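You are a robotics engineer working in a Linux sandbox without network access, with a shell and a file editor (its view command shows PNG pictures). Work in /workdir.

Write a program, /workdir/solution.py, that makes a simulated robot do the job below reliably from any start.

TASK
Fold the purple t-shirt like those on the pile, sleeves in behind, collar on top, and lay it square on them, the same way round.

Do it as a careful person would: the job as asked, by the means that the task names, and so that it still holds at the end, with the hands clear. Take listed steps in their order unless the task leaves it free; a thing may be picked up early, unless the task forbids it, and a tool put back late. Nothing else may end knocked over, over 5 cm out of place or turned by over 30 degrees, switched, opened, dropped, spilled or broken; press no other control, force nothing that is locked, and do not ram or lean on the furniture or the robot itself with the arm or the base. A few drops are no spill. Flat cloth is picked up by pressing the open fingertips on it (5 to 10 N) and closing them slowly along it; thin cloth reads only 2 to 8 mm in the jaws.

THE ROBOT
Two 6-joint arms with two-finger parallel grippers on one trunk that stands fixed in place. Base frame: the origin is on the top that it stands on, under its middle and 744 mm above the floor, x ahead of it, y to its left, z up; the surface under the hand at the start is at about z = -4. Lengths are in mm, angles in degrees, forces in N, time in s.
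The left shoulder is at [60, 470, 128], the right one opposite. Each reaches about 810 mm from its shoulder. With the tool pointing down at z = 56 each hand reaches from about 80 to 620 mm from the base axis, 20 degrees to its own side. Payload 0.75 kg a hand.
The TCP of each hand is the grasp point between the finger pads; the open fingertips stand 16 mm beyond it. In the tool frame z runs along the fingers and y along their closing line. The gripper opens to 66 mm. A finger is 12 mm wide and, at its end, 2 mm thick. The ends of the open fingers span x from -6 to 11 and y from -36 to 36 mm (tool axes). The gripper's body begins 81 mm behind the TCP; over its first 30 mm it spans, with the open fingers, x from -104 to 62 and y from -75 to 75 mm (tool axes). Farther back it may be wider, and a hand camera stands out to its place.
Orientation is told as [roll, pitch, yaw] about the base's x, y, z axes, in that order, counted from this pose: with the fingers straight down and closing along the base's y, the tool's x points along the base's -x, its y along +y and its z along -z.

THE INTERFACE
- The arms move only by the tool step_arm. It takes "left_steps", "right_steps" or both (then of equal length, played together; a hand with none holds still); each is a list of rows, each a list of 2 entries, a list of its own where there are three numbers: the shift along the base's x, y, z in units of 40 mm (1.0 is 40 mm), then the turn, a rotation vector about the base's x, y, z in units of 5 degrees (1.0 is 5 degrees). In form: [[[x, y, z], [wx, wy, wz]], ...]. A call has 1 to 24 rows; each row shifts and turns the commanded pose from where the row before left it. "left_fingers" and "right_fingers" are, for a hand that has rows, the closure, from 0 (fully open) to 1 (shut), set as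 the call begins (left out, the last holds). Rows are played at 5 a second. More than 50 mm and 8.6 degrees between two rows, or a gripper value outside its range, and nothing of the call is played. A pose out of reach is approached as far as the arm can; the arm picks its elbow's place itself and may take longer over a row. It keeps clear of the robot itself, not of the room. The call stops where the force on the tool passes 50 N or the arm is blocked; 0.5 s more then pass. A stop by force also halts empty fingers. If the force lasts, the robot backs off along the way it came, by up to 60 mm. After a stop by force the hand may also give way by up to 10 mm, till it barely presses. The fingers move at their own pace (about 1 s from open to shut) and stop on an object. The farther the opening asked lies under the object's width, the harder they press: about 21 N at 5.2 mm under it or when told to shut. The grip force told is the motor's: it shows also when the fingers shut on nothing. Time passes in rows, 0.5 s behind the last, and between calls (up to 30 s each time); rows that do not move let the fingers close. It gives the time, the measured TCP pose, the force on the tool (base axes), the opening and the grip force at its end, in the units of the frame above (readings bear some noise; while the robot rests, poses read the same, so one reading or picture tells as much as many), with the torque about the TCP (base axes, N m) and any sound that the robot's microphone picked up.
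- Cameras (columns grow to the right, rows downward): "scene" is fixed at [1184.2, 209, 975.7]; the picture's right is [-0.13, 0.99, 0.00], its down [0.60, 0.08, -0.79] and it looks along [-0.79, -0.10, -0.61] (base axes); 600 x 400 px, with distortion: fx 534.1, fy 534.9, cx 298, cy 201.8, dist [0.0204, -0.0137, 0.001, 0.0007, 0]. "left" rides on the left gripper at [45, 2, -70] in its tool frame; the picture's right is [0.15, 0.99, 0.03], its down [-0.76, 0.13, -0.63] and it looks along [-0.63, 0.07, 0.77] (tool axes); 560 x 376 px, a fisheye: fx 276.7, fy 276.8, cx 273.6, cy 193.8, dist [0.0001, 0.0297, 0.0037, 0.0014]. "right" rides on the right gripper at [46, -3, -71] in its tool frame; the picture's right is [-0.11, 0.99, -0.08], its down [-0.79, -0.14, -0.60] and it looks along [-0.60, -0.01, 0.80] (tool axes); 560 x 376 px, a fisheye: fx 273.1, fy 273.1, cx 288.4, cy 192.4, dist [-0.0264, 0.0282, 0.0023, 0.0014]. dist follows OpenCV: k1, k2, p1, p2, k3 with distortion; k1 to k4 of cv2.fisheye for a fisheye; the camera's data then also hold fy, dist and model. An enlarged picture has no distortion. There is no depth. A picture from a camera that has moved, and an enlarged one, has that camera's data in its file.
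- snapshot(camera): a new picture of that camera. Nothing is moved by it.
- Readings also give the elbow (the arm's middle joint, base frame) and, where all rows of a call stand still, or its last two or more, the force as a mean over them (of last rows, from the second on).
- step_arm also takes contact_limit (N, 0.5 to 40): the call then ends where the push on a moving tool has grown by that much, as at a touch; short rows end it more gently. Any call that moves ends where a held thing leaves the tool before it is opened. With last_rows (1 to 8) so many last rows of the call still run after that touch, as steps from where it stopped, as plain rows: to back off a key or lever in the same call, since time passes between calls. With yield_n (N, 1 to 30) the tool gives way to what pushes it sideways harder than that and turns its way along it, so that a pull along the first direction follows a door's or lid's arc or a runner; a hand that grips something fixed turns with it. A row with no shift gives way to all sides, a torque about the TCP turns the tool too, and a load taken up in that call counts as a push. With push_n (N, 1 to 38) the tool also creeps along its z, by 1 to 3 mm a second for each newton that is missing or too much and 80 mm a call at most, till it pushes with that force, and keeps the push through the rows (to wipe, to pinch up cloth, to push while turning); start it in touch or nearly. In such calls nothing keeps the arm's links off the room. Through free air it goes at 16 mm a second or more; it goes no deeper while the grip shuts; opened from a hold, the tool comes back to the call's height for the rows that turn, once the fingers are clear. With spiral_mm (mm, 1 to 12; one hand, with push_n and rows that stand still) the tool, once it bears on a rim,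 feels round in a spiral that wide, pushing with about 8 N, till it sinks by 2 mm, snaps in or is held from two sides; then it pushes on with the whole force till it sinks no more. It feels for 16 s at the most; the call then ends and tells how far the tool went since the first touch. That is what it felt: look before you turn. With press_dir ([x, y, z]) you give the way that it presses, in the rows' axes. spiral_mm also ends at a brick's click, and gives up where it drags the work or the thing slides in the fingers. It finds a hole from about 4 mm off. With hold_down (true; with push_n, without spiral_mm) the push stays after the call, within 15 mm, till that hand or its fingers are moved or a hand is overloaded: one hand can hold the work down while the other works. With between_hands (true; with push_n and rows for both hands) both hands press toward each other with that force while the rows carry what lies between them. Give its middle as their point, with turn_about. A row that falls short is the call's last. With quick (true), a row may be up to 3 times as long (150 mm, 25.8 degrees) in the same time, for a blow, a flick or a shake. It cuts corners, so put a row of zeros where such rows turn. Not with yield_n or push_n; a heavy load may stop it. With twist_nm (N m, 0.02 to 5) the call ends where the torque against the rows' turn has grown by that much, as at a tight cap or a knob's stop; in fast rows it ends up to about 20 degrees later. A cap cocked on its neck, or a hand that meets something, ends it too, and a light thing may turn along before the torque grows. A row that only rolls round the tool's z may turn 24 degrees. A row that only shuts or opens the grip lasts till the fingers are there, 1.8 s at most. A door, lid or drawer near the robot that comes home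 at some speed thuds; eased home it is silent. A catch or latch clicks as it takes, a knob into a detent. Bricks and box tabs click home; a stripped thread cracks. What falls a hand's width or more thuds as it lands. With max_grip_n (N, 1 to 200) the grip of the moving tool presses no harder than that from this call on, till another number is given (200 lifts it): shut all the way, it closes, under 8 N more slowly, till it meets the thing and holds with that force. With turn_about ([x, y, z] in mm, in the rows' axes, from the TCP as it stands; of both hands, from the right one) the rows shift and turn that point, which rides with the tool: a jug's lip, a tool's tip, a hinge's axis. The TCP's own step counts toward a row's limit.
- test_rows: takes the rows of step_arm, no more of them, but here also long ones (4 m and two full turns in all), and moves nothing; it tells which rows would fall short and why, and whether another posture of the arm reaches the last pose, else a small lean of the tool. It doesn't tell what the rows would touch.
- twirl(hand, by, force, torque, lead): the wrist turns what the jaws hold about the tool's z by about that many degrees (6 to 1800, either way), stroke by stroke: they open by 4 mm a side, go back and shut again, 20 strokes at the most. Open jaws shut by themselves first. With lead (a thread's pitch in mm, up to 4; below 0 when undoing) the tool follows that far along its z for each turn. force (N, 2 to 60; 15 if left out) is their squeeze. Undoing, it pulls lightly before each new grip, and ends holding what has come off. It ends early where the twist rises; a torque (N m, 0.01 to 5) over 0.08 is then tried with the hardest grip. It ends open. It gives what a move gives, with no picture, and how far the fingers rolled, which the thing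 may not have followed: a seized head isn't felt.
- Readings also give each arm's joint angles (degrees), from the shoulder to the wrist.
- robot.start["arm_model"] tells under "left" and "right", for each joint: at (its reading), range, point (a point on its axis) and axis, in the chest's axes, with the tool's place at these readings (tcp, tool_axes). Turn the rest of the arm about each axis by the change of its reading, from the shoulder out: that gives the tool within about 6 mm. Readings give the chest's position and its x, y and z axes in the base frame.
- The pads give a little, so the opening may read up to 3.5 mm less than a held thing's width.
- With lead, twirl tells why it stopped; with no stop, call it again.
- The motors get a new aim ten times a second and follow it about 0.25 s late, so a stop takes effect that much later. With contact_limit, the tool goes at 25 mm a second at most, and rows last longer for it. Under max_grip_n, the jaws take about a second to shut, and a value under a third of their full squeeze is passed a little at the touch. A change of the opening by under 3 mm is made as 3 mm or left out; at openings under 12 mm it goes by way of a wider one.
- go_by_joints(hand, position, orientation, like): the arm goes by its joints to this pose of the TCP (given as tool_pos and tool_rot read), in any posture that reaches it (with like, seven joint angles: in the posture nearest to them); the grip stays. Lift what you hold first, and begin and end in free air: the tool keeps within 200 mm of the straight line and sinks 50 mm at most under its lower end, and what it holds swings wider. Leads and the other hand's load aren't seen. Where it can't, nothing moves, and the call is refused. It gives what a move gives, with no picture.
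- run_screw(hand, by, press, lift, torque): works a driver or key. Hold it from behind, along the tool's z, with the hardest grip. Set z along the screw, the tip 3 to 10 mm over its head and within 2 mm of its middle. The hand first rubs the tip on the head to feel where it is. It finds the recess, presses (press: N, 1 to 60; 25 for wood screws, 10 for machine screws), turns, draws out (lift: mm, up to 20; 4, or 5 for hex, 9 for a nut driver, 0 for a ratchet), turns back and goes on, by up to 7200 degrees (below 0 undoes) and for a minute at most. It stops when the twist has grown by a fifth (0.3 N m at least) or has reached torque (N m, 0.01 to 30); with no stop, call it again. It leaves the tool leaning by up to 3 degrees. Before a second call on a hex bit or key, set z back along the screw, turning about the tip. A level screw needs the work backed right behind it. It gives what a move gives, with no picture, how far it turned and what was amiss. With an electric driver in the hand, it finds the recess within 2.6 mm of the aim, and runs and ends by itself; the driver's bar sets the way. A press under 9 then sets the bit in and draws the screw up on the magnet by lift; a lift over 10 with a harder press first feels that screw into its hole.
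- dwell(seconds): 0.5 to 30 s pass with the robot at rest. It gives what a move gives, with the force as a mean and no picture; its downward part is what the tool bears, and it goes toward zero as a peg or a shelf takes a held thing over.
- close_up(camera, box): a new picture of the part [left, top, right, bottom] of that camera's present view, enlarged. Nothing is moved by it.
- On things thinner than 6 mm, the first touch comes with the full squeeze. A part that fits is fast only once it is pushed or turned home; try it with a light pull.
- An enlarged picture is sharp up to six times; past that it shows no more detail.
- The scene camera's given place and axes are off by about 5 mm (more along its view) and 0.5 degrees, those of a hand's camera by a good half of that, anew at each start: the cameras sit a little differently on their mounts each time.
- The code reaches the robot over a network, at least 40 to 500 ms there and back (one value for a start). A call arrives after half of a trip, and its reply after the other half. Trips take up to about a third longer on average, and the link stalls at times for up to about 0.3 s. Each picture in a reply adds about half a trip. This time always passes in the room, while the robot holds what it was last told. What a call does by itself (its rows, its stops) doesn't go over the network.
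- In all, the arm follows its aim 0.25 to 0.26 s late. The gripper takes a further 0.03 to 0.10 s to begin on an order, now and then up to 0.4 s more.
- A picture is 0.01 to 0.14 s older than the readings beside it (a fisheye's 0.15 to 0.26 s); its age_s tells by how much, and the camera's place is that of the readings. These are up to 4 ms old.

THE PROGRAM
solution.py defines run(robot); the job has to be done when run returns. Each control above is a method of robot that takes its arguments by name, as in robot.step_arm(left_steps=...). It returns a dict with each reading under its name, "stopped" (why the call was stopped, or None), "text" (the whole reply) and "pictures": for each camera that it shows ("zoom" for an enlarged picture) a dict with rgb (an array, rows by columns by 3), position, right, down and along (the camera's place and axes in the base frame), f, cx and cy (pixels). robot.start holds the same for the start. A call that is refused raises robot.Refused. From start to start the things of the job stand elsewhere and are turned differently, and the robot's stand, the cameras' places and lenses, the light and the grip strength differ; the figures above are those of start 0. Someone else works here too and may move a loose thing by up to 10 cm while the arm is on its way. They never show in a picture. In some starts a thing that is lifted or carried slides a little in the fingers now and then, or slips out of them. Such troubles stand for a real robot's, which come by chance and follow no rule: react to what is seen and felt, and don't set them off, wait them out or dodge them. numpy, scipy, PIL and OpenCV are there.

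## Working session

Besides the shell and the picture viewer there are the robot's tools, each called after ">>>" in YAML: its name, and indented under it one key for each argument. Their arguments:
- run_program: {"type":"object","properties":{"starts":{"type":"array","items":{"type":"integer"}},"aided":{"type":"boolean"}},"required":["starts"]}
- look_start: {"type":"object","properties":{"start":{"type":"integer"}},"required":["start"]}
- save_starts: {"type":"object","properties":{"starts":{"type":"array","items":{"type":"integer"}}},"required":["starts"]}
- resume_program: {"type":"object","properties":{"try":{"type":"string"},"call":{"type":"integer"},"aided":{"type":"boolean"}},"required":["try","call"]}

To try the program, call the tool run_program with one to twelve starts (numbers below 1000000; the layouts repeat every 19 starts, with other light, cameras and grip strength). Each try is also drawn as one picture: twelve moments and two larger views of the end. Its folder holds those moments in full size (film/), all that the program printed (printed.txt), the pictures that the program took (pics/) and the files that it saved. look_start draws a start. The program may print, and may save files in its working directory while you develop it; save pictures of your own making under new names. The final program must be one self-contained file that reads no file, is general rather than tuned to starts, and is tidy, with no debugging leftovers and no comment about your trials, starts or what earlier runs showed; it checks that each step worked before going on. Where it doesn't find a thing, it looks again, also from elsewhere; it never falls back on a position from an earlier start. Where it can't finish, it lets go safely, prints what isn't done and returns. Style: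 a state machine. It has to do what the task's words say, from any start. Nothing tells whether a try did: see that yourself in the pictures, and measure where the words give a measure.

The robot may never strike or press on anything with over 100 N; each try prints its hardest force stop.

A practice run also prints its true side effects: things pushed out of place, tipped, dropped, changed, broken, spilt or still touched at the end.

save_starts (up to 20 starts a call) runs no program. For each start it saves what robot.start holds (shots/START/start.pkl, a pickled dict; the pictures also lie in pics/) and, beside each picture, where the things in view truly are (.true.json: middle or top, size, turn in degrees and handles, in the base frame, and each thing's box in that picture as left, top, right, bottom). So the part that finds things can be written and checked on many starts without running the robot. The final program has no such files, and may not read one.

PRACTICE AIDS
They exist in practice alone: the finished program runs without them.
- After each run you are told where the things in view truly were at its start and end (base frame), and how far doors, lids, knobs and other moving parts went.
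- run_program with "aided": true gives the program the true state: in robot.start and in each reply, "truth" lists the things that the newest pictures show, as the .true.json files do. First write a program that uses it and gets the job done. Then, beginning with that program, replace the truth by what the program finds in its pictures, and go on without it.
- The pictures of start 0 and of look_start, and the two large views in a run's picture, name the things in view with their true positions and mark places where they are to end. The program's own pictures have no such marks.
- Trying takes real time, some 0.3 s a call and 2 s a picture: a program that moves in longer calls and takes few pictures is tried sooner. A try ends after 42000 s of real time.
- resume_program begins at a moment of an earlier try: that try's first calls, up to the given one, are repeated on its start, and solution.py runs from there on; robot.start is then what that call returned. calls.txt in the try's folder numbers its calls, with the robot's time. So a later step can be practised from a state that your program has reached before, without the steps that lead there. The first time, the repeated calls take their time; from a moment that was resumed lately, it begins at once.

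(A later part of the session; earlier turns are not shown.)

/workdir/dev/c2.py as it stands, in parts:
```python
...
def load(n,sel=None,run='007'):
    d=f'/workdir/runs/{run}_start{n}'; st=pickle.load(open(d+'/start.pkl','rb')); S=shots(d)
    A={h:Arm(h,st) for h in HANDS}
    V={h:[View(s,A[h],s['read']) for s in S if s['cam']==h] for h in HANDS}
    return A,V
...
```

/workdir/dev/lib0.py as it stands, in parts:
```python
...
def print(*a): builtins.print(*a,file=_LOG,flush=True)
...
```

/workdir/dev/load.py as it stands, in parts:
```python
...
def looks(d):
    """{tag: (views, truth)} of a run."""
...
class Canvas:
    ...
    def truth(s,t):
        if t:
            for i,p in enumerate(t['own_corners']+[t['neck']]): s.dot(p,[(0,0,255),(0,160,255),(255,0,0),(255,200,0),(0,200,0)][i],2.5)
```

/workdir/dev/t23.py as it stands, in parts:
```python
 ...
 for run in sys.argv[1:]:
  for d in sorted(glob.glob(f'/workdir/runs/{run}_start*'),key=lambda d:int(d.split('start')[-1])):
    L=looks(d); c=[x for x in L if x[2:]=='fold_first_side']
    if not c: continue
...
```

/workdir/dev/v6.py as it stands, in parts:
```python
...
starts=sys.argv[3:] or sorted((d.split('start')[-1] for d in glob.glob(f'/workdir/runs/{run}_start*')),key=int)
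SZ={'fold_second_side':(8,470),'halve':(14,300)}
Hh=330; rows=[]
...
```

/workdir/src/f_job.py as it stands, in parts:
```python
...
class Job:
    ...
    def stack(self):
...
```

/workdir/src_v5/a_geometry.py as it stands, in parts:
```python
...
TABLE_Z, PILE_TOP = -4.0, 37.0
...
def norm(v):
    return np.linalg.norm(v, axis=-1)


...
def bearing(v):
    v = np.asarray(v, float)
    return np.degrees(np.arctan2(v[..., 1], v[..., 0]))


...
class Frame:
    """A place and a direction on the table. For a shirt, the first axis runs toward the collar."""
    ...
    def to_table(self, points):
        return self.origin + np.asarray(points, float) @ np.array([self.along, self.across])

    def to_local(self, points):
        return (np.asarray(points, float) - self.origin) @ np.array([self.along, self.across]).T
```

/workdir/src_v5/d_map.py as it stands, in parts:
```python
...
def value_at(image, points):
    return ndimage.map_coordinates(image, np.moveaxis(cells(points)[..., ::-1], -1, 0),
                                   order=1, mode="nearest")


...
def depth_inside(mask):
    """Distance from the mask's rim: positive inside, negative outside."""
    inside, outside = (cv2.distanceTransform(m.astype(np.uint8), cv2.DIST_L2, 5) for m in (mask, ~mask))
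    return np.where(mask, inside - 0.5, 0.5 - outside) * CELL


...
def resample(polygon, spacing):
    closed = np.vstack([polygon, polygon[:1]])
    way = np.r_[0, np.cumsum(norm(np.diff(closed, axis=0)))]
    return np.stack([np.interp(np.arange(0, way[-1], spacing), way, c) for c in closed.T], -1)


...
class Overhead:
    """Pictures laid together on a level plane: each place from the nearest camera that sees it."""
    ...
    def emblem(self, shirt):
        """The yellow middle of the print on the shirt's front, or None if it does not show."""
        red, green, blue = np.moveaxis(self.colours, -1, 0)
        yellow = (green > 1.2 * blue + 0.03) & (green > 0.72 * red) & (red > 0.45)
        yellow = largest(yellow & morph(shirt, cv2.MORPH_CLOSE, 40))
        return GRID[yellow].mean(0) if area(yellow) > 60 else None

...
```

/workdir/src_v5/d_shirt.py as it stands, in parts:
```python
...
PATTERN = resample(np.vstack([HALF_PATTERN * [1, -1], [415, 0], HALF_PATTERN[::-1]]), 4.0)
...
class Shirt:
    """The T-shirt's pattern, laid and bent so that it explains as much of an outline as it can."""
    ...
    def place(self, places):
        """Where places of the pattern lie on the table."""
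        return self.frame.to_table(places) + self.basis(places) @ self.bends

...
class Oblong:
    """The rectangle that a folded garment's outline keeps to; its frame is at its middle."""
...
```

```bash
cd /workdir/dev; cat > t24.py <<'EOF'
from load import *
for run in sys.argv[1:]:
  for d in sorted(glob.glob(f'/workdir/runs/{run}_start*'),key=lambda d:int(d.split('start')[-1])):
    L=looks(d); c=[x for x in L if x[2:]=='fold_first_side']; c2=[x for x in L if x[2:]=='fold_second_side']
    if not c or not c2: continue
    V,T=L[c[-1]]; mask=Overhead(V,TABLE_Z+4).shirt(); far=-np.sign(T['neck'][1]-T['own_corners'][0][1])
    pattern = resample(np.maximum(PATTERN * [1, far], [0, -89]) * [1, far], 4.0)
    shirt=Shirt(mask,None,Frame([640,0],0),-90*far+np.arange(-30,31,10),pattern)
    folded = shirt.place([[along, -far * 89] for along in range(30, 390, 20)]); folded = shirt.rim[cKDTree(shirt.rim).query(folded)[1]]
    line = Frame(folded.mean(0), bearing(folded[9:].mean(0) - folded[:9].mean(0)))
    m=far*line.to_local(shirt.place([[421,0],[0,150*far],[243,152*far]]))[:,1]
    V2,T2=L[c2[-1]]; O=Oblong(Overhead(V2,TABLE_Z+8).shirt(),-90*far); loc=abs(O.frame.to_local(O.rim))-O.size/2
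    print(d[14:].replace('start',''),round(shirt.score),'neck %d true %d hem %d pit %d'%(m[0],far*line.to_local(T['neck'][:2])[1],m[1],m[2]),'| strip',O.size.round(),loc.max(0).round(),'neck off %d'%(far*O.frame.to_local(T2['neck'][:2])[1]))
EOF
python t24.py 016 018 019
```

```text
016_0 1412 neck 91 true 101 hem 242 pit 247 | strip [426. 179.] [9. 9.] neck off 2
016_3 1393 neck 97 true 105 hem 230 pit 248 | strip [425. 167.] [13.  9.] neck off 21
016_4 1446 neck 88 true 91 hem 261 pit 255 | strip [422. 178.] [10. 11.] neck off 3
016_6 1461 neck 95 true 105 hem 243 pit 249 | strip [429. 179.] [9. 5.] neck off 11
016_7 1406 neck 106 true 129 hem 253 pit 264 | strip [427. 192.] [12.  3.] neck off 35
016_8 1438 neck 93 true 96 hem 241 pit 252 | strip [424. 182.] [13.  7.] neck off -3
016_9 1384 neck 89 true 92 hem 247 pit 252 | strip [420. 181.] [10.  9.] neck off 9
016_12 1477 neck 81 true 83 hem 250 pit 242 | strip [426. 177.] [12.  6.] neck off -12
016_13 1486 neck 92 true 96 hem 257 pit 252 | strip [417. 187.] [15.  4.] neck off 4
016_15 1378 neck 88 true 84 hem 239 pit 236 | strip [418. 178.] [11.  5.] neck off -12
016_18 1415 neck 99 true 111 hem 236 pit 254 | strip [430. 181.] [13.  7.] neck off 12
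016_20 1336 neck 103 true 117 hem 249 pit 250 | strip [414. 184.] [9. 4.] neck off 22
018_0 1310 neck 105 true 127 hem 228 pit 258 | strip [421. 179.] [13.  5.] neck off 34
018_3 1442 neck 83 true 88 hem 249 pit 245 | strip [430. 173.] [13.  9.] neck off -3
018_4 1469 neck 96 true 102 hem 258 pit 259 | strip [435. 184.] [6. 4.] neck off 9
018_6 1322 neck 99 true 115 hem 243 pit 248 | strip [425. 172.] [12. 19.] neck off 27
018_7 1460 neck 99 true 107 hem 250 pit 252 | strip [427. 180.] [10. 15.] neck off 7
018_8 1470 neck 85 true 87 hem 251 pit 246 | strip [435. 176.] [10.  4.] neck off -2
018_9 1336 neck 98 true 126 hem 260 pit 260 | strip [421. 175.] [ 9. 10.] neck off 45
018_12 1352 neck 103 true 115 hem 237 pit 253 | strip [421. 174.] [8. 7.] neck off 22
018_13 1450 neck 92 true 99 hem 257 pit 254 | strip [422. 177.] [12.  5.] neck off 10
018_15 1462 neck 99 true 104 hem 238 pit 251 | strip [424. 179.] [13.  4.] neck off 11
018_18 1479 neck 87 true 94 hem 249 pit 249 | strip [436. 174.] [9. 4.] neck off 7
018_20 1242 neck 99 true 119 hem 229 pit 254 | strip [411. 174.] [13. 10.] neck off 34
019_0 1451 neck 86 true 86 hem 240 pit 244 | strip [421. 174.] [13.  5.] neck off -5
019_3 1329 neck 96 true 119 hem 210 pit 246 | strip [421. 178.] [26. 10.] neck off 24
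019_4 1464 neck 89 true 88 hem 262 pit 254 | strip [422. 182.] [14. 10.] neck off -6
019_6 1462 neck 94 true 102 hem 240 pit 245 | strip [429. 174.] [10.  5.] neck off 13
019_7 1440 neck 97 true 117 hem 245 pit 255 | strip [427. 177.] [16.  9.] neck off 24
019_8 1442 neck 98 true 100 hem 249 pit 251 | strip [426. 178.] [11.  8.] neck off 9
019_9 1374 neck 82 true 94 hem 235 pit 242 | strip [416. 176.] [17. 12.] neck off 2
019_12 1462 neck 82 true 89 hem 244 pit 242 | strip [437. 174.] [8. 4.] neck off 4
019_13 1387 neck 92 true 105 hem 244 pit 258 | strip [418. 178.] [10.  3.] neck off 22
019_15 1381 neck 103 true 114 hem 243 pit 253 | strip [427. 174.] [10.  8.] neck off 21
019_18 1469 neck 97 true 103 hem 237 pit 246 | strip [434. 182.] [11.  3.] neck off 12
019_20 1195 neck 103 true 130 hem 226 pit 250 | strip [410. 174.] [9. 4.] neck off 47
```

```bash
cd /workdir; cat >> src/d_shirt.py <<'EOF'
def neck_of(mask, frame, reach=45):
    """How far to the left of the frame's axis the neck's notch shows in the outline, and how unlike one it is."""
    across, ahead = np.arange(-reach - 72, reach + 73, 3.0), np.arange(0.0, 300.0)
    inside = value_at(depth_inside(mask), frame.to_table(np.stack(np.meshgrid(ahead, across), -1))) > 0
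    profiles = np.lib.stride_tricks.sliding_window_view((inside * ahead).max(1), 49)
    offsets = np.linspace(-72, 72, 49)
    misses = (profiles - np.interp(abs(offsets), [0, 25, 48, 72], [0, 3, 13, 3])).T
    trend = np.vander(offsets, 2)
    misses = (misses - trend @ np.linalg.lstsq(trend, misses, rcond=None)[0]).std(0)
    return across[24 + misses.argmin()], misses.min()


EOF
cd dev; cat > t25.py <<'EOF'
from load import *
for run in sys.argv[1:]:
  for d in sorted(glob.glob(f'/workdir/runs/{run}_start*'),key=lambda d:int(d.split('start')[-1])):
    L=looks(d); tags=list(L); c=[x for x in L if x[2:]=='fold_first_side']; c2=[x for x in L if x[2:]=='fold_second_side']
    if not c or not c2: continue
    V,T=L[tags[tags.index(c[-1])-1]]; O=Overhead(V,TABLE_Z+4); mask=O.shirt(); em=O.emblem(mask); far=-np.sign(T['neck'][1]-T['own_corners'][0][1])
    sh=Shirt(mask,em,Frame([640,0],0),-90*far+np.arange(-30,31,15)); F=Frame(em,bearing(em-sh.place([0,0]))); n,q=neck_of(mask,F); t=F.to_local(T['neck'][:2])[1]
    a='lay %d true %3d M %3d (%.1f) fit %3d'%(sh.score,far*t,far*n,q,far*F.to_local(sh.place([415,0]))[1])
    V,T=L[c[-1]]; mask=Overhead(V,TABLE_Z+4).shirt()
    pattern = resample(np.maximum(PATTERN * [1, far], [0, -89]) * [1, far], 4.0)
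    shirt=Shirt(mask,None,Frame([640,0],0),-90*far+np.arange(-30,31,10),pattern)
    folded = shirt.place([[along, -far * 89] for along in range(30, 390, 20)]); folded = shirt.rim[cKDTree(shirt.rim).query(folded)[1]]
    line = Frame(folded.mean(0), bearing(folded[9:].mean(0) - folded[:9].mean(0)))
    n,q=neck_of(mask,Frame(line.to_table([0,far*100]),line.angle))
    V2,T2=L[c2[-1]]; m2=Overhead(V2,TABLE_Z+8).shirt(); O=Oblong(m2,-90*far); n2,q2=neck_of(m2,O.frame,21)
    print(d[14:].replace('start',''),a,'| fold true %d M %d (%.1f)'%(far*line.to_local(T['neck'][:2])[1],100+far*n,q),'| strip true %d M %d (%.1f)'%(far*O.frame.to_local(T2['neck'][:2])[1],far*n2,q2))
EOF
python t25.py 016 018 019
```

```text
016_0 lay 1303 true  -6 M -12 (3.3) fit  -8 | fold true 101 M 94 (3.1) | strip true 2 M -3 (3.2)
016_3 lay 1294 true  -8 M -12 (3.3) fit -11 | fold true 105 M 100 (2.0) | strip true 21 M 9 (4.5)
016_4 lay 1265 true   3 M -18 (3.4) fit -11 | fold true 91 M 88 (2.0) | strip true 3 M 0 (2.2)
016_6 lay 1293 true  -4 M  -6 (3.7) fit  -6 | fold true 105 M 100 (1.4) | strip true 11 M 3 (1.6)
016_7 lay 1231 true -42 M -27 (3.2) fit -27 | fold true 129 M 124 (2.2) | strip true 35 M 21 (4.0)
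016_8 lay 1168 true  20 M  -9 (2.8) fit  11 | fold true 96 M 97 (1.7) | strip true -3 M -6 (2.4)
016_9 lay 1024 true  -2 M   3 (4.7) fit   0 | fold true 92 M 91 (3.4) | strip true 9 M 9 (2.0)
016_12 lay 1129 true  35 M  21 (4.0) fit  33 | fold true 83 M 82 (1.7) | strip true -12 M -15 (2.4)
016_13 lay 1306 true  -4 M  -6 (2.0) fit  -2 | fold true 96 M 94 (1.9) | strip true 4 M 3 (1.6)
016_15 lay 1136 true  33 M -30 (4.0) fit  23 | fold true 84 M 88 (2.0) | strip true -12 M -12 (2.5)
016_18 lay 1290 true -15 M -18 (4.2) fit -14 | fold true 111 M 106 (3.2) | strip true 12 M 6 (3.8)
016_20 lay 859 true -20 M -21 (1.5) fit -25 | fold true 117 M 106 (2.3) | strip true 22 M 9 (2.9)
018_0 lay 1122 true -39 M  39 (3.0) fit -13 | fold true 127 M 127 (4.7) | strip true 34 M 15 (6.4)
018_3 lay 1255 true  -5 M  -3 (2.2) fit   0 | fold true 88 M 79 (2.5) | strip true -3 M -12 (3.6)
018_4 lay 1291 true  -7 M   3 (1.8) fit   3 | fold true 102 M 100 (3.3) | strip true 9 M 12 (3.4)
018_6 lay 1138 true -27 M -21 (3.3) fit -23 | fold true 115 M 100 (3.0) | strip true 27 M 9 (3.7)
018_7 lay 1250 true -10 M -15 (1.9) fit  -9 | fold true 107 M 106 (1.9) | strip true 7 M 9 (2.5)
018_8 lay 1238 true   5 M   3 (3.5) fit   4 | fold true 87 M 82 (1.5) | strip true -2 M -6 (1.2)
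018_9 lay 1016 true -35 M -12 (3.5) fit   1 | fold true 126 M 127 (4.6) | strip true 45 M -6 (6.6)
018_12 lay 1058 true -17 M -18 (4.7) fit  -6 | fold true 115 M 109 (3.9) | strip true 22 M 12 (5.1)
018_13 lay 1295 true   1 M   6 (3.8) fit   5 | fold true 99 M 97 (2.2) | strip true 10 M 6 (3.0)
018_15 lay 1289 true  -8 M  -3 (3.5) fit  -3 | fold true 104 M 103 (2.0) | strip true 11 M 9 (2.7)
018_18 lay 1361 true   0 M   9 (2.7) fit  10 | fold true 94 M 88 (2.5) | strip true 7 M 3 (2.2)
018_20 lay 1053 true -30 M -27 (2.1) fit -24 | fold true 119 M 106 (2.8) | strip true 34 M 15 (5.0)
019_0 lay 1248 true  11 M   0 (7.4) fit  13 | fold true 86 M 88 (2.0) | strip true -5 M -6 (2.5)
019_3 lay 1202 true -25 M  45 (4.4) fit -14 | fold true 119 M 112 (4.0) | strip true 24 M 12 (4.7)
019_4 lay 1304 true   9 M  12 (5.7) fit  12 | fold true 88 M 91 (2.6) | strip true -6 M -3 (2.7)
019_6 lay 1299 true -13 M -15 (2.2) fit -10 | fold true 102 M 97 (1.6) | strip true 13 M 6 (1.6)
019_7 lay 1282 true -30 M -12 (2.4) fit -10 | fold true 117 M 109 (3.0) | strip true 24 M 9 (3.8)
019_8 lay 1315 true  -9 M  -9 (1.2) fit  -8 | fold true 100 M 100 (1.4) | strip true 9 M 12 (1.4)
019_9 lay 1076 true   6 M  18 (2.4) fit  19 | fold true 94 M 82 (3.4) | strip true 2 M -15 (2.6)
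019_12 lay 1215 true   4 M   6 (1.9) fit   8 | fold true 89 M 82 (2.8) | strip true 4 M -3 (2.7)
019_13 lay 1206 true -23 M -21 (5.6) fit -13 | fold true 105 M 100 (3.8) | strip true 22 M 12 (5.0)
019_15 lay 1230 true -28 M -45 (3.9) fit -30 | fold true 114 M 115 (4.0) | strip true 21 M 12 (6.5)
019_18 lay 1376 true -19 M -15 (3.0) fit  -8 | fold true 103 M 100 (1.5) | strip true 12 M 9 (1.5)
019_20 lay 1009 true -30 M -27 (4.3) fit -24 | fold true 130 M 118 (3.8) | strip true 47 M 15 (5.7)
```

```bash
cd /workdir; grep -c "def neck_of" src/d_shirt.py; python - <<'EOF'
import pickle,numpy as np
np.set_printoptions(suppress=True,precision=1)
st=pickle.load(open('shots/0/start.pkl','rb')); m=st['arm_model']['left']
print(m['at'],m['range']); P=np.array(m['point']); print(P.tolist(),m['tcp'])
u,f=P[3]-P[1],P[5]-P[3]; print(np.linalg.norm(u),np.linalg.norm(f),np.degrees(np.arccos(u@f/np.linalg.norm(u)/np.linalg.norm(f))))
EOF
grep -h "out of reach" runs/01[5-9]*/log.txt | sed 's/.*EXTRA//' | cut -c1-330 | head -4; grep -h slide_of runs/019_start{9,12,18}/log.txt runs/018_start{4,7,8,15,3,18}/log.txt | cut -c1-60 | awk 'NR%2==0'
```

```text
1
[0.13, -3.12, 0.0, 83.77, -0.09, 100.11, 0.11] [[-175.0, 175.0], [-104.0, 70.0], [0.0, 0.0], [2.0, 178.0], [-175.0, 175.0], [-105.0, 126.0], [-175.0, 175.0]]
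[[60.0, 470.0, -48.0], [60.0, 470.0, 0.0], [60.0, 470.0, 0.0], [103.1, 469.9, 302.8], [300.5, 469.5, 335.3], [399.1, 469.2, 351.6], [397.8, 469.4, 246.9]] [396.6, 469.6, 151.9]
305.85202304382426 299.9965499801623 72.53719636249642
 ["left hand out of reach, approached as far as the arm can: row 2 (row 2: the arm would meet the robot's body; short by 9.0 mm and 0.0 degrees)"]
SETBACK a pose was out of reach
 ["left hand out of reach, approached as far as the arm can: row 4 (row 4: the arm would meet the robot's body; short by 8.0 mm and 0.0 degrees)"]
SETBACK a pose was out of reach
   slide_of [ 14.4 237.5] [-13.6 213.5] [[195.0, 164.0, 195.
   slide_of [ 69.5 239. ] [ 41.5 215. ] [[181.0, 146.0, 174.
   slide_of [ 27.8 231.4] [ 35.8 201.4] [[186.0, 183.0, 197.
   slide_of [-10.6 242.9] [ -8.6 204.9] [[169.0, 183.0, 192.
   slide_of [  30.6 -253.8] [  18.6 -227.8] [[259.0, -248.0,
   slide_of [ 51.5 224.6] [ 23.5 186.6] [[166.0, 184.0, 211.
   slide_of [ 14.4 250.2] [  0.4 216.2] [[167.0, 241.0, 193.
   slide_of [ 55.  250.7] [ 33.  212.7] [[179.0, 166.0, 201.
   slide_of [ 18.4 247.8] [ 38.4 211.8] [[199.0, 186.0, 193.
```

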